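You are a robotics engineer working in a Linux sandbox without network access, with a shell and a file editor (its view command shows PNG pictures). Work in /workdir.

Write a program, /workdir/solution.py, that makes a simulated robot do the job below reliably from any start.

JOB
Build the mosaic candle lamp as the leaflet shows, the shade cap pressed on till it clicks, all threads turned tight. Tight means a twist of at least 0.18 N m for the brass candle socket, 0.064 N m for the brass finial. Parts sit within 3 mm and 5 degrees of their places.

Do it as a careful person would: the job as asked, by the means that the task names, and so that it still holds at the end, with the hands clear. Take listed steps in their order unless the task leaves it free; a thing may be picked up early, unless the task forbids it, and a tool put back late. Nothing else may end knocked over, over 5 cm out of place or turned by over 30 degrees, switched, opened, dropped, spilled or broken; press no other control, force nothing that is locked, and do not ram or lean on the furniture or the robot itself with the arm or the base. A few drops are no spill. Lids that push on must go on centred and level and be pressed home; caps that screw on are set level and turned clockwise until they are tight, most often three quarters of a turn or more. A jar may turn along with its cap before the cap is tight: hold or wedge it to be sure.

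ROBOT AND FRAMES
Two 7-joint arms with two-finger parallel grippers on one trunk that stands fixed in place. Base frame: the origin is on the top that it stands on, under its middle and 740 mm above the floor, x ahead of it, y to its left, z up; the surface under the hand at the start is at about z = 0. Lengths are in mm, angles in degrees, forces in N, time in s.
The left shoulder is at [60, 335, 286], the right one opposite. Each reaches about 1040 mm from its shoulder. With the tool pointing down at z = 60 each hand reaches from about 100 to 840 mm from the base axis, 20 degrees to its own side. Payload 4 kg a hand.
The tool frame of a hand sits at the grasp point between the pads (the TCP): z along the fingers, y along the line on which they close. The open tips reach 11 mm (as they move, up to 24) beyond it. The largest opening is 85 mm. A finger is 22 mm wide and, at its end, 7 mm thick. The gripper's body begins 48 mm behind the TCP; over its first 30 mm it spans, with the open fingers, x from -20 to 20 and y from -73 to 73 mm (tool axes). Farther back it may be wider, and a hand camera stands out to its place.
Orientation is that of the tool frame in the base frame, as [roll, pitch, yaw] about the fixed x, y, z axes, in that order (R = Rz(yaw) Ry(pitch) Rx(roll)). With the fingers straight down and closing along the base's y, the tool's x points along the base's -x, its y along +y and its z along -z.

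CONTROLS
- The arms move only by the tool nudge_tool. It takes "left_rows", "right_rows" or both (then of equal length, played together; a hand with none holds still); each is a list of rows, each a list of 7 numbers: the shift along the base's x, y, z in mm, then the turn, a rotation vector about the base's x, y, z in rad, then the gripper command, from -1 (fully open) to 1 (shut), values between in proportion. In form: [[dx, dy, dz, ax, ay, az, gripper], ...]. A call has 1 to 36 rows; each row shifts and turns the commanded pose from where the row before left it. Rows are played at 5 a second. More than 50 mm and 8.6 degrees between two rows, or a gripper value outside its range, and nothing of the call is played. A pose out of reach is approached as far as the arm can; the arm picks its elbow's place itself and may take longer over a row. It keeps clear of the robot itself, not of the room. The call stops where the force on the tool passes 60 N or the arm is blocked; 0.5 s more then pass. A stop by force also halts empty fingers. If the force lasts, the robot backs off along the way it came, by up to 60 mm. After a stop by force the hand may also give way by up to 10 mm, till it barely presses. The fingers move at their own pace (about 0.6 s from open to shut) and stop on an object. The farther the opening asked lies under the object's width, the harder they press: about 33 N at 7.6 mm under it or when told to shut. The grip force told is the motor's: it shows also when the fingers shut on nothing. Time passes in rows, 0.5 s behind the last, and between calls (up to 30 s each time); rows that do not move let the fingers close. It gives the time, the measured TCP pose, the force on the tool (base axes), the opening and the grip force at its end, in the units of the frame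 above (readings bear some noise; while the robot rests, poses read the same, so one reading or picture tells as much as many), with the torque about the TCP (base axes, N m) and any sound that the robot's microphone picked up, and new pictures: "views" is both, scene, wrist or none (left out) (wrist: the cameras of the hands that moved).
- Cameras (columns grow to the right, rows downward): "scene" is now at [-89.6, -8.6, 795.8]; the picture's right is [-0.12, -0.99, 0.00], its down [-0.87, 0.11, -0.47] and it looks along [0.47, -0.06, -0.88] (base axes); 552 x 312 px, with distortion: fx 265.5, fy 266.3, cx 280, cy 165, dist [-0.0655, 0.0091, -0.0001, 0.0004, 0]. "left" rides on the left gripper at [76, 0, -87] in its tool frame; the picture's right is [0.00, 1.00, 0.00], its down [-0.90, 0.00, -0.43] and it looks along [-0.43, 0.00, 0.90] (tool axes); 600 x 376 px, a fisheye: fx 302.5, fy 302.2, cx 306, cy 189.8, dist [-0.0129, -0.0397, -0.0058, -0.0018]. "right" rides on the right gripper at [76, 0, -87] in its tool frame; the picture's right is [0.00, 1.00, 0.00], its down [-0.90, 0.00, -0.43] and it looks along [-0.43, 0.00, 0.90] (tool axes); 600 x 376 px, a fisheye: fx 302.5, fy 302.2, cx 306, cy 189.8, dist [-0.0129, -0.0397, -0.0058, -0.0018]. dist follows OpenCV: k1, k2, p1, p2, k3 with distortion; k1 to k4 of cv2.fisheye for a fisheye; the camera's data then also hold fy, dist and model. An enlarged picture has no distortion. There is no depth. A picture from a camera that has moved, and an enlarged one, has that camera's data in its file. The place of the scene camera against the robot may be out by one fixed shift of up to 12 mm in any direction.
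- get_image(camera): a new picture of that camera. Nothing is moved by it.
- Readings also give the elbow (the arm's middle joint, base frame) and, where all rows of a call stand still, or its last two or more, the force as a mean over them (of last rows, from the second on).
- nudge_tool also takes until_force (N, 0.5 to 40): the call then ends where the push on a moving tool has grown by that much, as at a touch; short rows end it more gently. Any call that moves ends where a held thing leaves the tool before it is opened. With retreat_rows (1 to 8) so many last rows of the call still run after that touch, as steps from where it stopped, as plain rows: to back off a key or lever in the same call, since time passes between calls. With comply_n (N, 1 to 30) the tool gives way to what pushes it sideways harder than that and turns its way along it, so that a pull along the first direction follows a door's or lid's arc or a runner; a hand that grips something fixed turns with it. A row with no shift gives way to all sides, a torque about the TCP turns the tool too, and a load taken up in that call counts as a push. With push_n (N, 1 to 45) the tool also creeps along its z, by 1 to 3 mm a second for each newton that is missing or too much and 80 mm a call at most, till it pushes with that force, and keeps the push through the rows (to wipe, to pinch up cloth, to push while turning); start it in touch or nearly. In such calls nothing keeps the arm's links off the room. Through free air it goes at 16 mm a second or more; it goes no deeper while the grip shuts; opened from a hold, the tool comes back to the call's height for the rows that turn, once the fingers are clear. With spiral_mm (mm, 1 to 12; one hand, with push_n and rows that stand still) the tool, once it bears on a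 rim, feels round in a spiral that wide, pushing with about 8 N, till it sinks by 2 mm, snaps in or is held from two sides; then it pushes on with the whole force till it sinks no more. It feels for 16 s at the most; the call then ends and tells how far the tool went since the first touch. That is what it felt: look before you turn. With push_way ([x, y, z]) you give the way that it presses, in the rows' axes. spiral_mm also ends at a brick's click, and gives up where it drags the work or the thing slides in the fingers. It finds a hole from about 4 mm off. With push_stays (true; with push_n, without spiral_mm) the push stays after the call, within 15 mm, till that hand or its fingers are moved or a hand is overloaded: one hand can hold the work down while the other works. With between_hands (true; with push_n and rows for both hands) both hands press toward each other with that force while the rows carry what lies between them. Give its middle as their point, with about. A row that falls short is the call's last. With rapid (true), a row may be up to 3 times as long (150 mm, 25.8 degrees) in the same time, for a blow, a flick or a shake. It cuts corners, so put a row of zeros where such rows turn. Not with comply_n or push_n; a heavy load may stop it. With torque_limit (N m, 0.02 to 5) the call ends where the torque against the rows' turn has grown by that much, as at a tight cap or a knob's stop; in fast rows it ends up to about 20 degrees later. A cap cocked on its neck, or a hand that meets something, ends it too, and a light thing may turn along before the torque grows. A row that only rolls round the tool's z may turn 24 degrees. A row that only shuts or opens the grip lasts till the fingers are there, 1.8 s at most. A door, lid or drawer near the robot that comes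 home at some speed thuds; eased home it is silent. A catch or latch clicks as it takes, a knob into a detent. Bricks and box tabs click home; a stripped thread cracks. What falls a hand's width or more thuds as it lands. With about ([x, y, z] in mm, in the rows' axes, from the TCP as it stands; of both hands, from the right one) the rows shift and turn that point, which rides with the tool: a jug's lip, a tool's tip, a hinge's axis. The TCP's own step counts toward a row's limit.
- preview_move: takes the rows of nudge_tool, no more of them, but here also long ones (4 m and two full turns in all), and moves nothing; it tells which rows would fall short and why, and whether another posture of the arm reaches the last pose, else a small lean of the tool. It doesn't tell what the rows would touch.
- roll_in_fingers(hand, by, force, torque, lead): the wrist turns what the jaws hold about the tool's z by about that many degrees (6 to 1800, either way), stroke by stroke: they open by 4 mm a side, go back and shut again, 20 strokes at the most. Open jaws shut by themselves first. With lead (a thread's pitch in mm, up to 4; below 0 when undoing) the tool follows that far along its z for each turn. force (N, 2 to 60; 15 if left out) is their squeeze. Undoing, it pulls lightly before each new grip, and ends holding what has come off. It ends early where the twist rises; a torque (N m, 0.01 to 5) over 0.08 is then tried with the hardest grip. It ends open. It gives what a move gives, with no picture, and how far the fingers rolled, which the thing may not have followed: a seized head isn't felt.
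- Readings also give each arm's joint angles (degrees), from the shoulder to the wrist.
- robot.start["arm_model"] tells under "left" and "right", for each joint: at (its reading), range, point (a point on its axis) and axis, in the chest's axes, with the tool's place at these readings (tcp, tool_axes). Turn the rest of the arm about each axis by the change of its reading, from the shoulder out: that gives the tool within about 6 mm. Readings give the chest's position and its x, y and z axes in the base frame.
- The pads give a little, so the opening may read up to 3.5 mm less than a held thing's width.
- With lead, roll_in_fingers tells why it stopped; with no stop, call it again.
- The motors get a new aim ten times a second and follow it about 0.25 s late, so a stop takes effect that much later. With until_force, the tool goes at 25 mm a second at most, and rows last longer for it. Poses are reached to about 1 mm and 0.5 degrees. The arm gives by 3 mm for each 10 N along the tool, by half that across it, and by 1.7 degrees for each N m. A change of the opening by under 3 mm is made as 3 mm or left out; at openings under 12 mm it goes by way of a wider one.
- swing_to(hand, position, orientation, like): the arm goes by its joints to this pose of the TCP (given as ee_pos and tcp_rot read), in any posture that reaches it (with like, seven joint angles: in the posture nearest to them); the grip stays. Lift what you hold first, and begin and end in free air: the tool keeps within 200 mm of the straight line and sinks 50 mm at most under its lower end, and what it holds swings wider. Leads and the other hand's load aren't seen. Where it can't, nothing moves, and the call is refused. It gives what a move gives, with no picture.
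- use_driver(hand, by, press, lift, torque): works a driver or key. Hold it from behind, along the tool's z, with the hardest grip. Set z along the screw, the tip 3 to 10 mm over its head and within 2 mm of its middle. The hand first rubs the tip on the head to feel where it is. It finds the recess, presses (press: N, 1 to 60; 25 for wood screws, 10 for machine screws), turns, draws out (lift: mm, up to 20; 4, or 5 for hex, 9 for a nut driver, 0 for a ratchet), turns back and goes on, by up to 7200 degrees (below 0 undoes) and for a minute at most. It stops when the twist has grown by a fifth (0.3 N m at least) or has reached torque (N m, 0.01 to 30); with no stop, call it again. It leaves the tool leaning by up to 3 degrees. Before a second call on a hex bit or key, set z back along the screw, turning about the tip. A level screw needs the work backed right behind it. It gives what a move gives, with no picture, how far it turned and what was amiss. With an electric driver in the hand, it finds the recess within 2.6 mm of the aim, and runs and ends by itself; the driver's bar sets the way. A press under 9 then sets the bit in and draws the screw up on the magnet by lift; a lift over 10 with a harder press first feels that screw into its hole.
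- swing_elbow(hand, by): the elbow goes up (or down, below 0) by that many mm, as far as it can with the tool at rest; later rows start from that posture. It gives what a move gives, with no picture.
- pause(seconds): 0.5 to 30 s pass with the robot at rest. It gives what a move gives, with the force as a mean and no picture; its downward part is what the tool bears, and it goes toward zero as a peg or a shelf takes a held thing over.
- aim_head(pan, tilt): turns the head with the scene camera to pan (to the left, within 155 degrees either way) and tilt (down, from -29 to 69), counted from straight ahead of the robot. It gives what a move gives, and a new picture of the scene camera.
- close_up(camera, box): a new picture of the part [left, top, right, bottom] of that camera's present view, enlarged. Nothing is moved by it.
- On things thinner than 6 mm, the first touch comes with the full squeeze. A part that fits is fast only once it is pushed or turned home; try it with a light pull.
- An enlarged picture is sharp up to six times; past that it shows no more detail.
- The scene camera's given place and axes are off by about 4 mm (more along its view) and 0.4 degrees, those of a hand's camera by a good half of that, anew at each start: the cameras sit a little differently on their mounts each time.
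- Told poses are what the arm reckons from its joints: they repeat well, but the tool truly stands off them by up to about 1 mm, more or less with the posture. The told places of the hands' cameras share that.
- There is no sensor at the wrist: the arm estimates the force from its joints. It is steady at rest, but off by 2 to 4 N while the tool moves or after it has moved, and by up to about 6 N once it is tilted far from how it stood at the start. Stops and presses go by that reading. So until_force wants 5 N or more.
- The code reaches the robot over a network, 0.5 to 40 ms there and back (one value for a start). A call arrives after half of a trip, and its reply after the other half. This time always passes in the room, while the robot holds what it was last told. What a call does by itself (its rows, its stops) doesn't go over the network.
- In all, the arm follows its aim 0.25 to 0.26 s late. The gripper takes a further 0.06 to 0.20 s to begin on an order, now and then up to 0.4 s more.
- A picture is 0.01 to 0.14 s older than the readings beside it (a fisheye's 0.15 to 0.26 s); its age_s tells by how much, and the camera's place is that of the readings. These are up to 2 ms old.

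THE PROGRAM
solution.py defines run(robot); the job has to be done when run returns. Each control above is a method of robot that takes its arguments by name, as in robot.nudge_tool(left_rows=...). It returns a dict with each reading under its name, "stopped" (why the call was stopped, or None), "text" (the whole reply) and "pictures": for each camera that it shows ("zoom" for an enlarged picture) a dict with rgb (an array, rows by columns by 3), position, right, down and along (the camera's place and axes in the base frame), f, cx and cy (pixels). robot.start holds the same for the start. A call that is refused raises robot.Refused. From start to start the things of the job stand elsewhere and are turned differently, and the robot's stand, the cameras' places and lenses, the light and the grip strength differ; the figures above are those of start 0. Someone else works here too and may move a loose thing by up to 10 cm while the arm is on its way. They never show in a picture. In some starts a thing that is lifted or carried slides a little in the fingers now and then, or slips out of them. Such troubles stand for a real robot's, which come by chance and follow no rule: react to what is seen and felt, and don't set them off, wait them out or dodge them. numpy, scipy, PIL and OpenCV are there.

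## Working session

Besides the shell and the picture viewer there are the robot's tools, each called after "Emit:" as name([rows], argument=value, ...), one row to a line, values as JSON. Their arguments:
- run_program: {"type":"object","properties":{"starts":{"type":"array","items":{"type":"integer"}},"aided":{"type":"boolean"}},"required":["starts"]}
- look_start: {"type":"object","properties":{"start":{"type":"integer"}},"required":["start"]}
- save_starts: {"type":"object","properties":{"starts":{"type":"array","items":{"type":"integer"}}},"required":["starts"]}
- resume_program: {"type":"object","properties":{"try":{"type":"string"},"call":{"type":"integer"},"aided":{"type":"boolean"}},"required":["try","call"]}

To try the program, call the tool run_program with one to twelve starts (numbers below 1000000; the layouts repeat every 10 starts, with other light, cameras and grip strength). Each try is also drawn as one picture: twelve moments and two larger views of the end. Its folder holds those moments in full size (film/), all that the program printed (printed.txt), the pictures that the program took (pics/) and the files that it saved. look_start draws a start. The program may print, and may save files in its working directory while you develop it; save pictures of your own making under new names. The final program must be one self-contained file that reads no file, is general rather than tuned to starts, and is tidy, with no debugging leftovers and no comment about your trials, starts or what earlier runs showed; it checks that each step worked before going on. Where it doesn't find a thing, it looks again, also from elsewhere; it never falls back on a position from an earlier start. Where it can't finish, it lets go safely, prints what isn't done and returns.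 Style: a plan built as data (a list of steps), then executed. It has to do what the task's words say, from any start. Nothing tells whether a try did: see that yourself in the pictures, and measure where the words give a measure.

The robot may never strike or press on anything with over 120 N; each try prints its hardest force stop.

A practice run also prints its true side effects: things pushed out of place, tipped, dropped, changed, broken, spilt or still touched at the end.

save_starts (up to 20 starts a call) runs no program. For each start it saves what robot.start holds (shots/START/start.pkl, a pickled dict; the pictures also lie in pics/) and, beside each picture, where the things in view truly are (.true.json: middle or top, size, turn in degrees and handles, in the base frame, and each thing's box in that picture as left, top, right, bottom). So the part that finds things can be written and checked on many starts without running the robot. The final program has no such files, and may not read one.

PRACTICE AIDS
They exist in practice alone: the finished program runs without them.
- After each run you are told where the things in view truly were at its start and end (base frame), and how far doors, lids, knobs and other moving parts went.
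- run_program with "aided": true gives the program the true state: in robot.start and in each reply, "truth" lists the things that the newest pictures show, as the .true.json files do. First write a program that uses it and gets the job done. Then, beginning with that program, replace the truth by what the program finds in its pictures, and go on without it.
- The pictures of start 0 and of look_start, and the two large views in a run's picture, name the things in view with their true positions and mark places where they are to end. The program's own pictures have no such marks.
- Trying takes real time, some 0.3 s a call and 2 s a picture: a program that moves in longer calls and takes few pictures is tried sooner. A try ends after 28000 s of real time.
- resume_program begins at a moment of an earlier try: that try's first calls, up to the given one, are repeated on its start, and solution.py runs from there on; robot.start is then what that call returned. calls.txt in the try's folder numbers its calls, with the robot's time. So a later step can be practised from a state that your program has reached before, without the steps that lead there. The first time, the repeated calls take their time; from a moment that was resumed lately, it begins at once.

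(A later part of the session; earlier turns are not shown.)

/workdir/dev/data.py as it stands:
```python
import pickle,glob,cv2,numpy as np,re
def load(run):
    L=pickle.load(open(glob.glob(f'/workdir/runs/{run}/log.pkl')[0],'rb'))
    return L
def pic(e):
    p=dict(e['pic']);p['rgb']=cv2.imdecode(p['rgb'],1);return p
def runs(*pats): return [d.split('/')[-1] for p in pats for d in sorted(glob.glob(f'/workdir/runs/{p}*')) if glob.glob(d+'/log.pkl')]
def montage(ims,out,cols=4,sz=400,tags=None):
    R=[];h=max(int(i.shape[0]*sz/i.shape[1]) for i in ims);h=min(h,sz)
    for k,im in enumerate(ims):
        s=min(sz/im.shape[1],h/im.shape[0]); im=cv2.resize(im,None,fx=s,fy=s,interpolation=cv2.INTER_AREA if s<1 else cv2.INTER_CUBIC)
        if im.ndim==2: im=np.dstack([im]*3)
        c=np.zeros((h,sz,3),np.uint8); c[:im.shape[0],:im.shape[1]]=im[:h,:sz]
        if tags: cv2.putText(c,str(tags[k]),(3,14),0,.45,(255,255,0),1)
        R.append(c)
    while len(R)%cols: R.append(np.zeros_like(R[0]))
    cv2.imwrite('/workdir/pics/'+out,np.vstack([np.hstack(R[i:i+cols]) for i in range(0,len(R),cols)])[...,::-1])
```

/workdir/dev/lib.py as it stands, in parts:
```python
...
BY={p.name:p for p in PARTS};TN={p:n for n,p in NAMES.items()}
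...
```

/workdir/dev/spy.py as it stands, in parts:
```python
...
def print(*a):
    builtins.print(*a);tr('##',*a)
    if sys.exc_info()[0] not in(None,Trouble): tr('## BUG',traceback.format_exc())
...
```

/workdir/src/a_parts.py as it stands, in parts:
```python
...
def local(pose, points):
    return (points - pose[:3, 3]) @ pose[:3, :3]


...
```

Emit:
run_program(starts=[1030,1031,1036,1037,1040,1041,1042,1043,1044,1045], aided=true)

```text
start 1030: the program ran to its end; ended at 1146 s after 573 calls; force stops 0; side effects: none; picture: runs/030_start1030/film.png
truly, at the start (base frame, mm): brass lamp foot middle [443.0, -140.0, 68.0], turned 146.0 degrees; brass dome middle [670.0, -230.0, 12.0], turned 109.0 degrees; blue bead middle [315.0, 72.0, 9.0], turned 103.0 degrees; brass baluster middle [544.0, -317.0, 22.0], turned 120.0 degrees; red bead middle [591.0, -65.0, 9.0], turned 107.0 degrees; brass shade ring middle [252.0, -23.0, 8.0], turned 169.0 degrees; short lamp candle middle [480.0, -271.0, 19.0], turned 161.0 degrees; mosaic lamp shade middle [136.0, 51.0, 59.0], turned 145.0 degrees; brass candle socket middle [235.0, 103.0, 15.0], turned -77.0 degrees; brass shade cap middle [612.0, -389.0, 18.0], turned -74.0 degrees; brass finial middle [338.0, -93.0, 20.0], turned -16.0 degrees; leaflet middle [368.0, -370.0, 133.0], turned 132.0 degrees
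truly, at the end (base frame, mm): brass lamp foot middle [442.0, -140.0, 68.0], turned 144.0 degrees; brass dome middle [443.0, -140.0, 30.0], turned 118.0 degrees; blue bead middle [443.0, -140.0, 51.0], turned 82.0 degrees; brass baluster middle [442.0, -140.0, 82.0], turned 146.0 degrees; red bead middle [443.0, -140.0, 113.0], turned 114.0 degrees; brass shade ring middle [442.0, -140.0, 129.0], turned 105.0 degrees; short lamp candle middle [442.0, -140.0, 160.0], turned 79.0 degrees; mosaic lamp shade middle [443.0, -140.0, 185.0], turned 79.0 degrees; brass candle socket middle [442.0, -140.0, 140.0], turned -114.0 degrees; brass shade cap middle [443.0, -140.0, 251.0], turned -55.0 degrees; brass finial middle [443.0, -140.0, 280.0], turned -98.0 degrees; leaflet middle [368.0, -370.0, 133.0], turned 132.0 degrees
truly, parts that move: pide box lid flap turns from 90 (shut) to 0 (open) degrees: 0 at the start, 0 to 0 on the way, 0 at the end
drop red bead [540. -90. 107.]
While trying to slide the red bead onto the rod: the red bead slipped out of the fingers.
While trying to slide the red bead onto the rod: the red bead is not on the lamp.
drop candle socket [234. 104.  51.]
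While trying to start the candle socket on the rod: the candle socket slipped out of the fingers.
drop candle [ 471. -244.  227.]
While trying to stand the candle in its socket: the candle slipped out of the fingers.
While trying to stand the candle in its socket: the candle is not on the lamp.
drop finial [337. -92. 134.]
While trying to start the finial on the cap: the finial slipped out of the fingers.
While trying to start the finial on the cap: the finial is not on the lamp.
The lamp is built.

start 1031: the program ran to its end; ended at 1101 s after 557 calls; force stops 0; side effects: none; picture: runs/030_start1031/film.png
truly, at the start (base frame, mm): brass lamp foot middle [477.0, -158.0, 68.0], turned 119.0 degrees; brass dome middle [703.0, -190.0, 12.0], turned 125.0 degrees; blue bead middle [358.0, -13.0, 9.0], turned 99.0 degrees; brass baluster middle [689.0, -307.0, 22.0], turned 164.0 degrees; red bead middle [617.0, -142.0, 9.0], turned 116.0 degrees; brass shade ring middle [296.0, 48.0, 8.0], turned 128.0 degrees; short lamp candle middle [589.0, -222.0, 19.0], turned 121.0 degrees; mosaic lamp shade middle [145.0, -62.0, 59.0], turned 165.0 degrees; brass candle socket middle [343.0, 202.0, 15.0], turned -21.0 degrees; brass shade cap middle [647.0, -387.0, 18.0], turned -43.0 degrees; brass finial middle [336.0, -166.0, 20.0], turned -6.0 degrees; leaflet middle [421.0, -459.0, 133.0], turned 130.0 degrees
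truly, at the end (base frame, mm): brass lamp foot middle [477.0, -158.0, 68.0], turned 116.0 degrees; brass dome middle [478.0, -158.0, 30.0], turned 150.0 degrees; blue bead middle [478.0, -158.0, 51.0], turned 72.0 degrees; brass baluster middle [478.0, -158.0, 82.0], turned -180.0 degrees; red bead middle [478.0, -158.0, 113.0], turned 117.0 degrees; brass shade ring middle [478.0, -157.0, 129.0], turned 93.0 degrees; short lamp candle middle [477.0, -158.0, 160.0], turned 133.0 degrees; mosaic lamp shade middle [479.0, -157.0, 185.0], turned 28.0 degrees; brass candle socket middle [477.0, -158.0, 140.0], turned -84.0 degrees; brass shade cap middle [479.0, -157.0, 251.0], turned -94.0 degrees; brass finial middle [479.0, -157.0, 280.0], turned -33.0 degrees; leaflet middle [421.0, -459.0, 133.0], turned 130.0 degrees
drop dome [ 685. -184.   49.]
While trying to slide the dome onto the rod: the dome slipped out of the fingers.
drop shade ring [296.  50.  47.]
While trying to slide the shade ring onto the rod: the shade ring slipped out of the fingers.
drop shade [201. -76. 150.]
While trying to set the shade in its ring: the shade slipped out of the fingers.
drop finial [ 337. -164.  114.]
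While trying to start the finial on the cap: the finial slipped out of the fingers.
While trying to start the finial on the cap: the finial is not on the lamp.
While trying to start the finial on the cap: the finial would not go on.
The lamp is built.

start 1036: the program ran to its end; ended at 1079 s after 547 calls; force stops 0; side effects: none; picture: runs/030_start1036/film.png
truly, at the start (base frame, mm): brass lamp foot middle [435.0, -113.0, 68.0], turned 122.0 degrees; brass dome middle [577.0, -165.0, 12.0], turned 131.0 degrees; blue bead middle [485.0, 11.0, 9.0], turned 157.0 degrees; brass baluster middle [710.0, -290.0, 22.0], turned 109.0 degrees; red bead middle [638.0, -238.0, 9.0], turned 158.0 degrees; brass shade ring middle [366.0, 39.0, 8.0], turned 131.0 degrees; short lamp candle middle [495.0, -213.0, 19.0], turned 162.0 degrees; mosaic lamp shade middle [197.0, 91.0, 59.0], turned 128.0 degrees; brass candle socket middle [298.0, 142.0, 15.0], turned -57.0 degrees; brass shade cap middle [514.0, -312.0, 18.0], turned -64.0 degrees; brass finial middle [289.0, -75.0, 20.0], turned -57.0 degrees; leaflet middle [375.0, -425.0, 133.0], turned 127.0 degrees
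truly, at the end (base frame, mm): brass lamp foot middle [436.0, -113.0, 68.0], turned 122.0 degrees; brass dome middle [436.0, -112.0, 30.0], turned 147.0 degrees; blue bead middle [436.0, -113.0, 51.0], turned 156.0 degrees; brass baluster middle [436.0, -113.0, 82.0], turned 136.0 degrees; red bead middle [436.0, -112.0, 113.0], turned 179.0 degrees; brass shade ring middle [436.0, -112.0, 129.0], turned 111.0 degrees; short lamp candle middle [436.0, -112.0, 160.0], turned -153.0 degrees; mosaic lamp shade middle [437.0, -112.0, 185.0], turned 58.0 degrees; brass candle socket middle [436.0, -113.0, 140.0], turned -86.0 degrees; brass shade cap middle [437.0, -112.0, 251.0], turned -58.0 degrees; brass finial middle [437.0, -112.0, 280.0], turned -98.0 degrees; leaflet middle [375.0, -425.0, 133.0], turned 127.0 degrees
truly, parts that move: pide box lid flap turns from 90 (shut) to 0 (open) degrees: 0 at the start, 0 to 0 on the way, 0 at the end
While trying to slide the blue bead onto the rod: the blue bead is not where it was.
drop blue bead [494. -20.  70.]
While trying to slide the blue bead onto the rod: the blue bead slipped out of the fingers.
While trying to slide the blue bead onto the rod: the blue bead is not on the lamp.
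drop baluster [ 711. -290.   50.]
While trying to slide the baluster onto the rod: the baluster slipped out of the fingers.
While trying to set the shade in its ring: the shade slipped out of the fingers.
drop shade cap [ 515. -312.   50.]
While trying to set the cap on the shade: the shade cap slipped out of the fingers.
drop finial [290. -75.  54.]
While trying to start the finial on the cap: the finial slipped out of the fingers.
While trying to start the finial on the cap: the finial is not on the lamp.
The lamp is built.

start 1037: the program ran to its end; ended at 1082 s after 568 calls; force stops 0; side effects: none; picture: runs/030_start1037/film.png
truly, at the start (base frame, mm): brass lamp foot middle [433.0, -154.0, 68.0], turned 163.0 degrees; brass dome middle [684.0, -156.0, 12.0], turned 159.0 degrees; blue bead middle [355.0, -26.0, 9.0], turned 123.0 degrees; brass baluster middle [686.0, -263.0, 22.0], turned 162.0 degrees; red bead middle [584.0, -90.0, 9.0], turned 111.0 degrees; brass shade ring middle [311.0, 22.0, 8.0], turned 137.0 degrees; short lamp candle middle [572.0, -266.0, 19.0], turned 124.0 degrees; mosaic lamp shade middle [196.0, -50.0, 59.0], turned 104.0 degrees; brass candle socket middle [386.0, 193.0, 15.0], turned -42.0 degrees; brass shade cap middle [726.0, -330.0, 18.0], turned -79.0 degrees; brass finial middle [301.0, -246.0, 20.0], turned -57.0 degrees; leaflet middle [422.0, -479.0, 133.0], turned 130.0 degrees
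truly, at the end (base frame, mm): brass lamp foot middle [460.0, -222.0, 68.0], turned 162.0 degrees; brass dome middle [460.0, -222.0, 30.0], turned 161.0 degrees; blue bead middle [461.0, -221.0, 51.0], turned 29.0 degrees; brass baluster middle [460.0, -222.0, 82.0], turned -141.0 degrees; red bead middle [461.0, -221.0, 113.0], turned -5.0 degrees; brass shade ring middle [461.0, -221.0, 129.0], turned 97.0 degrees; short lamp candle middle [460.0, -222.0, 160.0], turned 132.0 degrees; mosaic lamp shade middle [460.0, -222.0, 185.0], turned 29.0 degrees; brass candle socket middle [460.0, -222.0, 140.0], turned -101.0 degrees; brass shade cap middle [460.0, -221.0, 252.0], turned -75.0 degrees; brass finial middle [460.0, -221.0, 281.0], turned -13.0 degrees
While trying to measure the foot: the pictures of the foot do not agree.
drop blue bead [392. -99.  51.]
While trying to slide the blue bead onto the rod: the blue bead slipped out of the fingers.
drop red bead [ 534. -143.  201.]
While trying to slide the red bead onto the rod: the red bead slipped out of the fingers.
While trying to slide the red bead onto the rod: the red bead is not on the lamp.
drop candle socket [388. 173.  63.]
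While trying to start the candle socket on the rod: the candle socket slipped out of the fingers.
While trying to set the shade in its ring: the shade slipped out of the fingers.
drop shade cap [ 598. -279.  131.]
While trying to set the cap on the shade: the shade cap slipped out of the fingers.
While trying to set the cap on the shade: the shade cap is not on the lamp.
The lamp is built.

start 1040: the program ran to its end; ended at 1115 s after 578 calls; force stops 0; side effects: none; picture: runs/030_start1040/film.png
truly, at the start (base frame, mm): brass lamp foot middle [443.0, -140.0, 68.0], turned 146.0 degrees; brass dome middle [670.0, -230.0, 12.0], turned 109.0 degrees; blue bead middle [315.0, 72.0, 9.0], turned 103.0 degrees; brass baluster middle [544.0, -317.0, 22.0], turned 120.0 degrees; red bead middle [591.0, -65.0, 9.0], turned 107.0 degrees; brass shade ring middle [252.0, -23.0, 8.0], turned 169.0 degrees; short lamp candle middle [480.0, -271.0, 19.0], turned 161.0 degrees; mosaic lamp shade middle [136.0, 51.0, 59.0], turned 145.0 degrees; brass candle socket middle [235.0, 103.0, 15.0], turned -77.0 degrees; brass shade cap middle [612.0, -389.0, 18.0], turned -74.0 degrees; brass finial middle [338.0, -93.0, 20.0], turned -16.0 degrees; leaflet middle [368.0, -370.0, 133.0], turned 132.0 degrees
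truly, at the end (base frame, mm): brass lamp foot middle [442.0, -140.0, 68.0], turned 144.0 degrees; brass dome middle [442.0, -141.0, 30.0], turned 137.0 degrees; blue bead middle [443.0, -141.0, 51.0], turned 119.0 degrees; brass baluster middle [443.0, -140.0, 82.0], turned 155.0 degrees; red bead middle [443.0, -140.0, 113.0], turned 108.0 degrees; brass shade ring middle [443.0, -140.0, 129.0], turned 116.0 degrees; short lamp candle middle [443.0, -140.0, 160.0], turned 75.0 degrees; mosaic lamp shade middle [443.0, -139.0, 185.0], turned 91.0 degrees; brass candle socket middle [442.0, -140.0, 140.0], turned -112.0 degrees; brass shade cap middle [443.0, -139.0, 251.0], turned -40.0 degrees; brass finial middle [443.0, -139.0, 280.0], turned -91.0 degrees; leaflet middle [368.0, -370.0, 133.0], turned 132.0 degrees
truly, parts that move: pide box lid flap turns from 90 (shut) to 0 (open) degrees: 0 at the start, 0 to 0 on the way, 0 at the end
drop dome [ 563. -189.   49.]
While trying to slide the dome onto the rod: the dome slipped out of the fingers.
While trying to slide the dome onto the rod: the dome is not where it was.
drop blue bead [387. -48. 107.]
While trying to slide the blue bead onto the rod: the blue bead slipped out of the fingers.
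While trying to slide the blue bead onto the rod: the blue bead is not on the lamp.
drop baluster [ 545. -319.  111.]
While trying to slide the baluster onto the rod: the baluster slipped out of the fingers.
While trying to slide the baluster onto the rod: the baluster is not on the lamp.
drop candle [ 474. -247.  130.]
While trying to stand the candle in its socket: the candle slipped out of the fingers.
While trying to stand the candle in its socket: the candle is not on the lamp.
The lamp is built.

start 1041: the program ran to its end; ended at 1215 s after 621 calls; force stops 0; side effects: none; picture: runs/030_start1041/film.png
truly, at the start (base frame, mm): brass lamp foot middle [477.0, -158.0, 68.0], turned 119.0 degrees; brass dome middle [703.0, -190.0, 12.0], turned 125.0 degrees; blue bead middle [358.0, -13.0, 9.0], turned 99.0 degrees; brass baluster middle [689.0, -307.0, 22.0], turned 164.0 degrees; red bead middle [617.0, -142.0, 9.0], turned 116.0 degrees; brass shade ring middle [296.0, 48.0, 8.0], turned 128.0 degrees; short lamp candle middle [589.0, -222.0, 19.0], turned 121.0 degrees; mosaic lamp shade middle [145.0, -62.0, 59.0], turned 165.0 degrees; brass candle socket middle [343.0, 202.0, 15.0], turned -21.0 degrees; brass shade cap middle [647.0, -387.0, 18.0], turned -43.0 degrees; brass finial middle [336.0, -166.0, 20.0], turned -6.0 degrees; leaflet middle [421.0, -459.0, 133.0], turned 130.0 degrees
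truly, at the end (base frame, mm): brass lamp foot middle [477.0, -158.0, 68.0], turned 114.0 degrees; brass dome middle [478.0, -158.0, 30.0], turned 113.0 degrees; blue bead middle [478.0, -158.0, 51.0], turned 67.0 degrees; brass baluster middle [477.0, -159.0, 82.0], turned -153.0 degrees; red bead middle [478.0, -159.0, 113.0], turned -111.0 degrees; brass shade ring middle [477.0, -158.0, 129.0], turned 88.0 degrees; short lamp candle middle [477.0, -158.0, 160.0], turned 138.0 degrees; mosaic lamp shade middle [477.0, -159.0, 185.0], turned 69.0 degrees; brass candle socket middle [477.0, -158.0, 140.0], turned -87.0 degrees; brass shade cap middle [477.0, -159.0, 251.0], turned -60.0 degrees; brass finial middle [477.0, -159.0, 280.0], turned -79.0 degrees; leaflet middle [421.0, -459.0, 133.0], turned 130.0 degrees
While trying to slide the dome onto the rod: the dome is not where it was.
drop dome [ 672. -136.  199.]
While trying to slide the dome onto the rod: the dome slipped out of the fingers.
While trying to slide the dome onto the rod: the dome is not on the lamp.
drop baluster [ 633. -268.  152.]
While trying to slide the baluster onto the rod: the baluster slipped out of the fingers.
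While trying to slide the baluster onto the rod: the baluster is not on the lamp.
drop red bead [ 585. -146.  183.]
While trying to slide the red bead onto the rod: the red bead slipped out of the fingers.
While trying to slide the red bead onto the rod: the red bead is not on the lamp.
drop candle [ 589. -223.  106.]
While trying to stand the candle in its socket: the candle slipped out of the fingers.
While trying to stand the candle in its socket: the candle is not on the lamp.
The lamp is built.

start 1042: the program ran to its end; ended at 1006 s after 499 calls; force stops 0; side effects: none; picture: runs/030_start1042/film.png
truly, at the start (base frame, mm): brass lamp foot middle [338.0, -59.0, 68.0], turned 137.0 degrees; brass dome middle [480.0, -74.0, 12.0], turned 127.0 degrees; blue bead middle [223.0, 106.0, 9.0], turned 112.0 degrees; brass baluster middle [626.0, -266.0, 22.0], turned 137.0 degrees; red bead middle [561.0, -1.0, 9.0], turned 113.0 degrees; brass shade ring middle [404.0, 54.0, 8.0], turned 123.0 degrees; short lamp candle middle [393.0, -153.0, 19.0], turned 169.0 degrees; mosaic lamp shade middle [116.0, 151.0, 59.0], turned 166.0 degrees; brass candle socket middle [326.0, 237.0, 15.0], turned -76.0 degrees; brass shade cap middle [532.0, -280.0, 18.0], turned -6.0 degrees; brass finial middle [281.0, 53.0, 20.0], turned -44.0 degrees; leaflet middle [244.0, -235.0, 133.0], turned 130.0 degrees
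truly, at the end (base frame, mm): brass lamp foot middle [338.0, -59.0, 68.0], turned 137.0 degrees; brass dome middle [338.0, -59.0, 30.0], turned 175.0 degrees; blue bead middle [339.0, -59.0, 51.0], turned 165.0 degrees; brass baluster middle [339.0, -59.0, 82.0], turned 167.0 degrees; red bead middle [339.0, -59.0, 113.0], turned 123.0 degrees; brass shade ring middle [339.0, -58.0, 129.0], turned 118.0 degrees; short lamp candle middle [338.0, -59.0, 160.0], turned 177.0 degrees; mosaic lamp shade middle [339.0, -59.0, 185.0], turned 104.0 degrees; brass candle socket middle [338.0, -59.0, 140.0], turned -122.0 degrees; brass shade cap middle [339.0, -59.0, 251.0], turned 29.0 degrees; brass finial middle [339.0, -59.0, 280.0], turned -81.0 degrees
truly, parts that move: pide box lid flap turns from 90 (shut) to 0 (open) degrees: 0 at the start, 0 to 0 on the way, 0 at the end
drop dome [431. -67. 199.]
While trying to slide the dome onto the rod: the dome slipped out of the fingers.
While trying to slide the dome onto the rod: the dome is not on the lamp.
drop candle socket [330. 164.  63.]
While trying to start the candle socket on the rod: the candle socket slipped out of the fingers.
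drop candle [ 394. -152.  206.]
While trying to stand the candle in its socket: the candle slipped out of the fingers.
While trying to stand the candle in its socket: the candle is not on the lamp.
drop shade cap [ 533. -278.   37.]
While trying to set the cap on the shade: the shade cap slipped out of the fingers.
The lamp is built.

start 1043: the program ran to its end; ended at 1230 s after 642 calls; force stops 0; side effects: none; picture: runs/030_start1043/film.png
truly, at the start (base frame, mm): brass lamp foot middle [443.0, -73.0, 68.0], turned 159.0 degrees; brass dome middle [675.0, -255.0, 12.0], turned 110.0 degrees; blue bead middle [424.0, 134.0, 9.0], turned 138.0 degrees; brass baluster middle [752.0, -234.0, 22.0], turned 119.0 degrees; red bead middle [606.0, -171.0, 9.0], turned 124.0 degrees; brass shade ring middle [311.0, 5.0, 8.0], turned 111.0 degrees; short lamp candle middle [443.0, -273.0, 19.0], turned 112.0 degrees; mosaic lamp shade middle [165.0, -98.0, 59.0], turned 112.0 degrees; brass candle socket middle [270.0, 102.0, 15.0], turned -51.0 degrees; brass shade cap middle [639.0, -329.0, 18.0], turned -51.0 degrees; brass finial middle [352.0, -176.0, 20.0], turned -26.0 degrees; leaflet middle [395.0, -476.0, 133.0], turned 145.0 degrees
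truly, at the end (base frame, mm): brass lamp foot middle [458.0, -163.0, 68.0], turned 157.0 degrees; brass dome middle [459.0, -163.0, 30.0], turned 120.0 degrees; blue bead middle [459.0, -163.0, 51.0], turned 90.0 degrees; brass baluster middle [458.0, -163.0, 82.0], turned -159.0 degrees; red bead middle [458.0, -163.0, 113.0], turned 130.0 degrees; brass shade ring middle [459.0, -163.0, 129.0], turned 80.0 degrees; short lamp candle middle [458.0, -163.0, 160.0], turned 117.0 degrees; mosaic lamp shade middle [458.0, -163.0, 185.0], turned 66.0 degrees; brass candle socket middle [458.0, -163.0, 140.0], turned -125.0 degrees; brass shade cap middle [458.0, -163.0, 251.0], turned -32.0 degrees; brass finial middle [458.0, -163.0, 280.0], turned -133.0 degrees
While trying to measure the foot: the pictures of the foot do not agree.
drop blue bead [444. -55.  70.]
While trying to slide the blue bead onto the rod: the blue bead slipped out of the fingers.
While trying to slide the blue bead onto the rod: the blue bead is not on the lamp.
drop baluster [ 622. -181.  185.]
While trying to slide the baluster onto the rod: the baluster slipped out of the fingers.
While trying to slide the baluster onto the rod: the baluster would not go on.
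drop candle socket [347. -10.  63.]
While trying to start the candle socket on the rod: the candle socket slipped out of the fingers.
drop finial [ 351. -177.  254.]
While trying to start the finial on the cap: the finial slipped out of the fingers.
While trying to start the finial on the cap: the finial is not on the lamp.
The lamp is built.

start 1044: the program ran to its end; ended at 1242 s after 656 calls; force stops 0; side effects: none; picture: runs/030_start1044/film.png
truly, at the start (base frame, mm): brass lamp foot middle [478.0, -119.0, 68.0], turned 144.0 degrees; brass dome middle [606.0, -202.0, 12.0], turned 133.0 degrees; blue bead middle [433.0, 8.0, 9.0], turned 99.0 degrees; brass baluster middle [707.0, -281.0, 22.0], turned 128.0 degrees; red bead middle [668.0, -143.0, 9.0], turned 166.0 degrees; brass shade ring middle [364.0, -34.0, 8.0], turned 161.0 degrees; short lamp candle middle [542.0, -330.0, 19.0], turned 145.0 degrees; mosaic lamp shade middle [203.0, 109.0, 59.0], turned 128.0 degrees; brass candle socket middle [367.0, 168.0, 15.0], turned -63.0 degrees; brass shade cap middle [660.0, -323.0, 18.0], turned -41.0 degrees; brass finial middle [327.0, -137.0, 20.0], turned -48.0 degrees; leaflet middle [409.0, -423.0, 133.0], turned 132.0 degrees
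truly, at the end (base frame, mm): brass lamp foot middle [477.0, -119.0, 68.0], turned 143.0 degrees; brass dome middle [477.0, -119.0, 30.0], turned 156.0 degrees; blue bead middle [477.0, -119.0, 51.0], turned 55.0 degrees; brass baluster middle [477.0, -119.0, 82.0], turned 141.0 degrees; red bead middle [477.0, -118.0, 113.0], turned -169.0 degrees; brass shade ring middle [477.0, -118.0, 129.0], turned 61.0 degrees; short lamp candle middle [477.0, -119.0, 160.0], turned 173.0 degrees; mosaic lamp shade middle [477.0, -118.0, 185.0], turned 61.0 degrees; brass candle socket middle [477.0, -119.0, 140.0], turned -109.0 degrees; brass shade cap middle [477.0, -118.0, 251.0], turned -28.0 degrees; brass finial middle [477.0, -118.0, 280.0], turned 10.0 degrees; leaflet middle [409.0, -423.0, 133.0], turned 132.0 degrees
truly, parts that move: pide box lid flap turns from 90 (shut) to 0 (open) degrees: 0 at the start, 0 to 0 on the way, 0 at the end
drop blue bead [440. -16.  69.]
While trying to slide the blue bead onto the rod: the blue bead slipped out of the fingers.
While trying to slide the blue bead onto the rod: the blue bead is not on the lamp.
While trying to slide the red bead onto the rod: the red bead is not where it was.
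drop shade ring [403. -65. 197.]
While trying to slide the shade ring onto the rod: the shade ring slipped out of the fingers.
While trying to slide the shade ring onto the rod: the shade ring is not on the lamp.
drop candle [ 508. -225.  188.]
While trying to stand the candle in its socket: the candle slipped out of the fingers.
While trying to stand the candle in its socket: the candle is not on the lamp.
drop shade [333.  -0. 150.]
While trying to set the shade in its ring: the shade slipped out of the fingers.
While trying to start the finial on the cap: the finial would not go on.
The lamp is built.

start 1045: the program ran to its end; ended at 1035 s after 516 calls; force stops 0; side effects: none; picture: runs/030_start1045/film.png
truly, at the start (base frame, mm): brass lamp foot middle [389.0, -84.0, 68.0], turned 165.0 degrees; brass dome middle [580.0, -160.0, 12.0], turned 161.0 degrees; blue bead middle [272.0, 152.0, 9.0], turned 116.0 degrees; brass baluster middle [599.0, -237.0, 22.0], turned 128.0 degrees; red bead middle [566.0, -52.0, 9.0], turned 132.0 degrees; brass shade ring middle [305.0, 28.0, 8.0], turned 157.0 degrees; short lamp candle middle [456.0, -175.0, 19.0], turned 140.0 degrees; mosaic lamp shade middle [103.0, 178.0, 59.0], turned 107.0 degrees; brass candle socket middle [360.0, 216.0, 15.0], turned -32.0 degrees; brass shade cap middle [545.0, -285.0, 18.0], turned -67.0 degrees; brass finial middle [196.0, -45.0, 20.0], turned -75.0 degrees; leaflet middle [381.0, -406.0, 133.0], turned 124.0 degrees
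truly, at the end (base frame, mm): brass lamp foot middle [390.0, -83.0, 68.0], turned 164.0 degrees; brass dome middle [390.0, -83.0, 30.0], turned 158.0 degrees; blue bead middle [390.0, -83.0, 51.0], turned 87.0 degrees; brass baluster middle [390.0, -83.0, 82.0], turned 159.0 degrees; red bead middle [390.0, -83.0, 113.0], turned 144.0 degrees; brass shade ring middle [390.0, -82.0, 129.0], turned 135.0 degrees; short lamp candle middle [390.0, -83.0, 160.0], turned 176.0 degrees; mosaic lamp shade middle [391.0, -82.0, 185.0], turned 24.0 degrees; brass candle socket middle [390.0, -83.0, 140.0], turned -71.0 degrees; brass shade cap middle [391.0, -82.0, 251.0], turned -76.0 degrees; brass finial middle [391.0, -82.0, 280.0], turned -141.0 degrees; leaflet middle [381.0, -406.0, 133.0], turned 124.0 degrees
truly, parts that move: pide box lid flap turns from 90 (shut) to 0 (open) degrees: 0 at the start, 0 to 0 on the way, 0 at the end
drop dome [ 511. -133.   49.]
While trying to slide the dome onto the rod: the dome slipped out of the fingers.
drop blue bead [274. 152.  45.]
While trying to slide the blue bead onto the rod: the blue bead slipped out of the fingers.
While trying to slide the blue bead onto the rod: the blue bead is not on the lamp.
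drop red bead [499. -65.  70.]
While trying to slide the red bead onto the rod: the red bead slipped out of the fingers.
While trying to slide the red bead onto the rod: the red bead is not on the lamp.
drop shade [208.  84. 150.]
While trying to set the shade in its ring: the shade slipped out of the fingers.
The lamp is built.
```

```bash
cd /workdir; n=$(grep -n "would not go on" runs/030_start1044/trace.txt | head -1 | cut -d: -f1); m=$(grep -n "STEP start the finial" runs/030_start1044/trace.txt | cut -d: -f1); sed -n "${m},$((n+3))p" runs/030_start1044/trace.txt | grep -v "close_up\|get_image" | sed -E 's/ Tz \S+//; s/q \[[^]]*\] el [0-9]+//; s/ +/ /g' | cut -c1-175 | head -70
```

```text
=== STEP start the finial on the cap after call 516
 #517 900.2 r 12 [328.3, -138.3, 136.0] [-180, 0, 51] F [0.5, -0.3, -1.8] w 85.1 0 travel<look_at<locate 
 > recognise upright of 1 at [ 329.1 -138.2]: finial 0.79 [ 325.4 -137.9 -0. ] err [-1.6 -0.9 0.1] tilt 0.0/0
 > recognise fallen of 1 at [ 329.1 -138.2]: finial 0.79 [ 325.4 -137.9 -0. ] err [-1.6 -0.9 0.1] tilt 0.0/0
 #521 903.6 r 3 [325.9, -137.5, 73.3] [180, 0, 62] F [-0.7, 0.4, 0.2] w 44.5 0 travel<take<fetch 
 > fit_near finial mark 0.43 [ 325.6 -138.2 0. ] err [-1.4 -1.2 0.2] tilt 0.0/0
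 > still_there True
 #524 907.3 r 9 [325.4, -138.9, 34.6] [-180, 0, 61] F [-1.4, -1.1, 0.7] w 44.5 0 approach<take<fetch<put_on 
 #525 908.5 r 1 [325.6, -138.9, 34.6] [-180, 0, 61] F [-1.2, -0.9, 0.7] w 25.0 44 grip<close_on<take<fetch<put_on 
 > fit_near finial mark 0.62 [ 325.4 -138.3 0. ] err [-1.6 -1.3 0.2] tilt 0.0/0
 > fit_near finial mark 0.62 [ 325.3 -138.1 -0.1] err [-1.7 -1.3 0.1] tilt 0.4/0
 #528 915.5 r 26 [475.8, -121.3, 314.6] [-180, 0, 42] F [-0.5, 0.7, -0.8] w 25.0 44 travel<carry_to_lamp<lower_onto_lamp 
CHANGE brass finial [327.0, -137.0, 20.0] -> [477.0, -120.0, 300.0] tilt 0
 > fit_near shade cap mark 0.72 [ 476.7 -118.5 233. ] err [-1.3 -0.5 0.3] tilt 0.0/0
 > fit_near finial mark 0.64 [ 476.6 -119.5 282. ] err [-0.3 0.5 2.2] tilt 0.2/0
 > sight_load [ 476.7 -119.6 282.1] hold [ 1.7 -0.5 32.6] err [-0.2 0.5 2.2] tilt 0.5/0
 #532 918.1 r 2 [476.0, -120.0, 306.5] [-180, 0, 42] F [-0.1, 1.5, -1.3] w 25.0 44 line_up<lower_onto_lamp<put_on 
 #533 920.0 r 7 [475.8, -119.2, 300.7] [180, 0, 42] F [-0.2, 0.3, -0.1] w 25.0 44 approach<sink<lower_onto_lamp<put_on row 7 : the force on the tool changed by as much as was 
 #534 921.8 r 6 [475.7, -119.2, 300.7] [180, 0, 42] F [0.4, 0.6, -0.4] w 25.0 44 approach<sink<lower_onto_lamp<put_on row 6 : the force on the tool changed by as much as was a
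CHANGE brass finial [477.0, -120.0, 300.0] -> [477.0, -118.0, 286.0] tilt 0
 > fit_near finial mark 0.70 [ 476.9 -117.6 268.9] err [0. 0.6 3. ] tilt 0.7/0
 > sight_load [ 476.9 -117.7 268.9] hold [ 1.9 -0.4 31.8] err [0.1 0.6 3. ] tilt 1.1/0
 #537 924.5 r 5 [475.7, -119.6, 311.0] [-180, 0, 42] F [-0.8, 0.6, -2.1] w 25.0 45 travel<carry_to_lamp<lower_onto_lamp 
CHANGE brass finial [477.0, -118.0, 286.0] -> [477.0, -118.0, 296.0] tilt 0
 > fit_near shade cap mark 0.69 [ 476.6 -118.1 233. ] err [-1.4 -0.1 0.3] tilt 0.0/0
 > fit_near finial mark 0.66 [ 477. -117.7 279.3] err [0.3 0.6 3.5] tilt 1.2/0
 > sight_load [ 477. -117.8 279.4] hold [ 2.2 -0.3 31.6] err [0.3 0.6 3.5] tilt 1.5/0
 #541 927.1 r 2 [475.5, -119.3, 305.1] [-180, 0, 42] F [-1.5, 0.4, -2.7] w 25.0 44 line_up<lower_onto_lamp<put_on 
 #542 928.0 r 2 [475.6, -120.4, 305.5] [-180, 0, 42] F [-1.1, 0.9, -2.0] w 25.0 44 line_up<lower_onto_lamp<put_on 
 #543 928.9 r 2 [474.3, -119.6, 306.1] [-180, 0, 42] F [-1.9, 0.8, -2.4] w 25.0 44 line_up<lower_onto_lamp<put_on 
 #544 930.7 r 7 [475.3, -118.9, 300.6] [180, 0, 42] F [-2.3, 0.1, -0.7] w 25.0 45 approach<sink<lower_onto_lamp<put_on row 6 : the force on the tool changed by as much as was 
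 #545 932.4 r 6 [473.8, -120.0, 300.9] [180, 0, 42] F [-1.2, 1.5, -1.1] w 25.0 45 approach<sink<lower_onto_lamp<put_on row 6 : the force on the tool changed by as much as was 
CHANGE mosaic lamp shade [478.0, -118.0, 185.0] -> [476.0, -118.0, 185.0] tilt 0
CHANGE brass shade cap [478.0, -118.0, 251.0] -> [476.0, -119.0, 251.0] tilt 1
CHANGE brass finial [477.0, -118.0, 296.0] -> [476.0, -119.0, 286.0] tilt 1
 > fit_near finial mark 0.72 [ 475.7 -118. 269.7] err [-0. 1.4 3.9] tilt 1.2/1
 > sight_load [ 475.8 -118.1 269.8] hold [ 2.2 -0.1 31.2] err [-0. 1.4 3.9] tilt 1.5/1
 #548 935.1 r 5 [476.4, -119.7, 309.8] [180, 0, 42] F [-0.6, 0.4, -2.7] w 25.0 44 travel<carry_to_lamp<lower_onto_lamp 
CHANGE mosaic lamp shade [476.0, -118.0, 185.0] -> [478.0, -118.0, 185.0] tilt 0
CHANGE brass shade cap [476.0, -119.0, 251.0] -> [478.0, -118.0, 251.0] tilt 0
CHANGE brass finial [476.0, -119.0, 286.0] -> [478.0, -118.0, 295.0] tilt 0
 > fit_near shade cap mark 0.72 [ 476.7 -118.7 233. ] err [-1.3 -0.7 0.3] tilt 0.0/0
 > fit_near finial mark 0.67 [ 478.1 -117.5 279.3] err [0.5 1.1 4.4] tilt 2.1/0
 > sight_load [ 478.1 -117.6 279.3] hold [ 2.8 -0.3 30.4] err [0.5 1.1 4.5] tilt 2.4/0
 #552 937.6 r 2 [475.7, -120.9, 305.2] [180, 0, 42] F [-0.2, -0.5, -1.6] w 25.0 44 line_up<lower_onto_lamp<put_on 
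 #553 938.6 r 2 [475.6, -120.7, 303.9] [180, 0, 42] F [-0.8, -0.4, -2.0] w 25.0 45 line_up<lower_onto_lamp<put_on 
 #554 939.5 r 2 [476.7, -120.8, 304.8] [180, 0, 42] F [-0.9, 0.3, -2.1] w 25.0 45 line_up<lower_onto_lamp<put_on 
 #555 941.2 r 7 [476.1, -119.9, 300.8] [-180, 0, 42] F [-2.0, 0.5, -0.4] w 25.0 44 approach<sink<lower_onto_lamp<put_on row 6 : the force on the tool changed by as much as was
 #556 942.9 r 6 [476.0, -120.0, 300.8] [-180, 0, 42] F [-2.0, 1.2, -0.5] w 25.0 44 approach<sink<lower_onto_lamp<put_on row 6 : the force on the tool changed by as much as was
CHANGE brass finial [478.0, -118.0, 295.0] -> [478.0, -119.0, 286.0] tilt 0
 > fit_near finial mark 0.71 [ 477.7 -118.1 270.1] err [0.1 1.5 4.2] tilt 2.3/0
 > sight_load [ 477.7 -118.2 270.2] hold [ 2.4 -0.2 30.6] err [0.2 1.6 4.3] tilt 2.7/0
 #559 945.6 r 5 [476.0, -119.7, 309.2] [180, 0, 42] F [-0.2, -0.5, -1.8] w 25.0 45 travel<carry_to_lamp<lower_onto_lamp 
CHANGE brass finial [478.0, -119.0, 286.0] -> [478.0, -118.0, 294.0] tilt 0
 > fit_near shade cap mark 0.70 [ 476.4 -118.7 233. ] err [-1.6 -0.7 0.3] tilt 0.0/0
 > fit_near finial mark 0.67 [ 477.5 -117.6 278.6] err [-0. 1.1 3.8] tilt 2.5/0
 > sight_load [ 477.5 -117.7 278.7] hold [ 2.5 -0.3 30.6] err [0. 1.1 3.8] tilt 2.9/0
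 #563 948.1 r 2 [473.7, -120.6, 304.7] [180, 0, 42] F [-1.5, 0.5, -1.5] w 25.0 44 line_up<lower_onto_lamp<put_on 
 #564 949.8 r 7 [474.7, -119.6, 300.6] [180, 0, 42] F [-2.2, 0.9, 0.5] w 25.0 44 approach<sink<lower_onto_lamp<put_on row 6 : the force on the tool changed by as much as was a
 #565 951.5 r 6 [473.7, -120.5, 300.9] [-180, 0, 42] F [-2.5, 0.6, 0.3] w 25.0 45 approach<sink<lower_onto_lamp<put_on row 6 : the force on the tool changed by as much as was 
CHANGE mosaic lamp shade [478.0, -118.0, 185.0] -> [476.0, -119.0, 185.0] tilt 1
CHANGE brass shade cap [478.0, -118.0, 251.0] -> [476.0, -119.0, 251.0] tilt 1
CHANGE brass finial [478.0, -118.0, 294.0] -> [476.0, -119.0, 286.0] tilt 1
 > fit_near finial mark 0.70 [ 476.5 -117.9 271.6] err [1. 1.8 5.7] tilt 2.5/1
 > sight_load [ 476.5 -118. 271.7] hold [ 3.5 0.1 29.3] err [1. 1.8 5.8] tilt 2.8/1
 #568 954.2 r 5 [475.6, -119.5, 307.7] [180, 0, 42] F [-0.9, 0.4, -0.6] w 25.0 44 travel<carry_to_lamp<lower_onto_lamp 
CHANGE mosaic lamp shade [476.0, -119.0, 185.0] -> [478.0, -118.0, 185.0] tilt 0
CHANGE brass shade cap [476.0, -119.0, 251.0] -> [478.0, -118.0, 251.0] tilt 0
CHANGE brass finial [476.0, -119.0, 286.0] -> [477.0, -118.0, 293.0] tilt 0
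 > fit_near shade cap mark 0.71 [ 476.7 -118.5 233. ] err [-1.3 -0.5 0.3] tilt 0.0/0
```

```bash
cd /workdir/dev && cat > slide.py <<'E'
from lib import *
import collections
for r in runs('023_','024_','025_','029_','030_'):
    L=load(r);ref=None
    for i,e in enumerate(L):
        tag=e['tag']
        if tag.startswith('sight_grip'): ref=e;first=True
        elif tag.startswith('sight_load') and ref is not None and e['load']:
            p=BY[e['load']]
            def h(e):
                t=e['truth'][TN[p]];return local(e['tool'],np.r_[t['centre'][:2],np.mean(t['foot_top_z'])]),t['tilt']
            d=h(e)[0]-h(ref)[0]
            if first and (np.abs(d).max()>1.8 or h(e)[1]>1): print(r,i,p.name,d.round(1),h(e)[1])
            first=False
E
python slide.py; python - <<'E'
import re,glob,collections,numpy as np
D=collections.defaultdict(list)
for f in sorted(glob.glob('/workdir/runs/0[23][04593]_*/trace.txt')):
    if int(f.split('/')[3][:3])<23: continue
    k=0;name=None
    for l in open(f):
        if 'grip<close_on' in l: k=0
        m=re.match(r'   > fit_near (.*) mark',l)
        if m: name=m.group(1)
        m=re.match(r'   > sight_load .* hold \[(.*?)\] err \[(.*)\]',l)
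        if m:
            k+=1
            if k<=2: D[name,k].append([*np.array(m.group(1).split(),float)[:2],*np.array(m.group(2).split(),float)])
for k in sorted(D):
    a=np.array(D[k]);print(k,len(a),'hold x',np.percentile(a[:,0],[0,50,100]).round(1),'err z',np.percentile(a[:,4],[0,10,50,90,100]).round(1))
E
```

```text
023_start1005 33 blue bead [ 0.8 -0.5 -2.4] 0
023_start1007 45 red bead [ 0.1 -0.3 -0.1] 2
023_start1008 31 blue bead [-0.2  0.3  0.2] 2
024_start1010 31 blue bead [ 0.7 -0.3  0.2] 3
024_start1011 47 red bead [0.1 0.1 0.4] 2
024_start1012 48 baluster [-0.2 -0.   0.2] 2
024_start1015 33 blue bead [-0.8  0.1  0.2] 2
024_start1016 47 blue bead [ 0.3 -0.   0.7] 2
024_start1019 34 blue bead [-0.4 -0.1  0.3] 2
025_start1021 81 red bead [ 0.5 -0.4  0.3] 3
025_start1021 115 candle [-0.3  0.4  2.7] 0
025_start1021 125 shade [ 0.6 -0.   4.8] 1
025_start1022 33 blue bead [ 0.3  0.8 -0. ] 2
025_start1022 51 red bead [-0.3  0.4  0. ] 4
025_start1027 29 blue bead [0.  0.4 0.4] 2
029_start1031 67 red bead [-0.1 -0.4 -0.2] 2
029_start1032 112 red bead [-1.1 -0.3  0.6] 2
029_start1033 30 blue bead [-1.8  0.2 -3.1] 1
029_start1034 56 blue bead [ 0.5 -0.1 -0. ] 2
029_start1034 76 red bead [0.5 0.6 0.4] 2
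029_start1035 57 blue bead [-0.3  0.  -2.3] 0
029_start1035 75 red bead [ 0.  -0.7  0.1] 2
029_start1038 94 red bead [ 0.9  0.8 -0.1] 5
029_start1039 62 blue bead [ 0.4  0.1 -0.2] 4
030_start1031 62 red bead [-0.3 -0.1  0.2] 2
030_start1037 122 candle [-0.8  0.4  3.6] 0
030_start1040 99 red bead [-0.7  0.2  0.1] 2
030_start1041 62 blue bead [-0.1 -0.5 -2.2] 0
030_start1043 126 red bead [-0.5  0.3  0.2] 2
030_start1043 172 candle [ 0.4 -0.7  2.8] 0
030_start1044 52 blue bead [-0.2 -0.1  0.2] 2
030_start1045 63 blue bead [0.4 0.6 0.2] 3
('baluster', 1) 45 hold x [-2.8 -0.9  1.4] err z [-1.3 -0.6  0.1  1.   1.4]
('baluster', 2) 45 hold x [-4.1 -1.9  1.5] err z [-1.7 -1.4 -0.5  0.3  1.3]
('blue bead', 1) 44 hold x [-2.1 -0.1  1.6] err z [-1.3 -0.9  0.4  1.3  1.9]
('blue bead', 2) 44 hold x [-1.6 -0.1  1.7] err z [-2.1 -0.6  0.3  1.1  2.5]
('candle', 1) 31 hold x [-1.9 -0.2  0.7] err z [1.5 1.9 2.3 2.8 3.1]
('candle', 2) 31 hold x [-3.  -0.8  0.5] err z [0.1 1.2 2.  2.7 3.1]
('candle socket', 1) 42 hold x [-1.8 -0.5  1.2] err z [-0.6 -0.4 -0.   0.2  1. ]
('candle socket', 2) 42 hold x [-1.8 -0.4  1.1] err z [-0.5  0.1  0.2  0.6  1. ]
('dome', 1) 47 hold x [-3.1 -0.3  0.9] err z [-0.7 -0.4 -0.1  0.2  0.5]
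('dome', 2) 47 hold x [-3.1 -0.4  0.7] err z [-0.7 -0.5  0.   0.3  0.5]
('finial', 1) 31 hold x [-2.5 -0.2  2.3] err z [-1.5 -0.5  0.4  1.6  3.2]
('finial', 2) 31 hold x [-2.6  0.   1.9] err z [-1.5 -0.7  0.7  1.6  3. ]
('red bead', 1) 43 hold x [-2.  -0.2  1.5] err z [-1.4 -0.5  0.2  0.9  2. ]
('red bead', 2) 43 hold x [-1.5 -0.1  1.2] err z [-1.  -0.4  0.3  1.1  1.6]
('shade', 1) 30 hold x [-2.7 -1.   0.8] err z [-0.9 -0.6 -0.2  0.3  0.4]
('shade', 2) 30 hold x [-2.7 -1.   0.9] err z [-1.1 -0.6 -0.   0.2  0.4]
('shade cap', 1) 30 hold x [-1.7 -0.4  0.3] err z [-0.2 -0.1  0.2  0.5  0.6]
('shade cap', 2) 30 hold x [-2.1 -0.6  0.5] err z [-0.3 -0.2  0.1  0.4  0.6]
('shade ring', 1) 43 hold x [-2.3 -0.5  1.3] err z [-0.7 -0.4 -0.1  0.2  0.5]
('shade ring', 2) 43 hold x [-2.2 -0.5  1.1] err z [-0.6 -0.4 -0.1  0.4  0.7]
```

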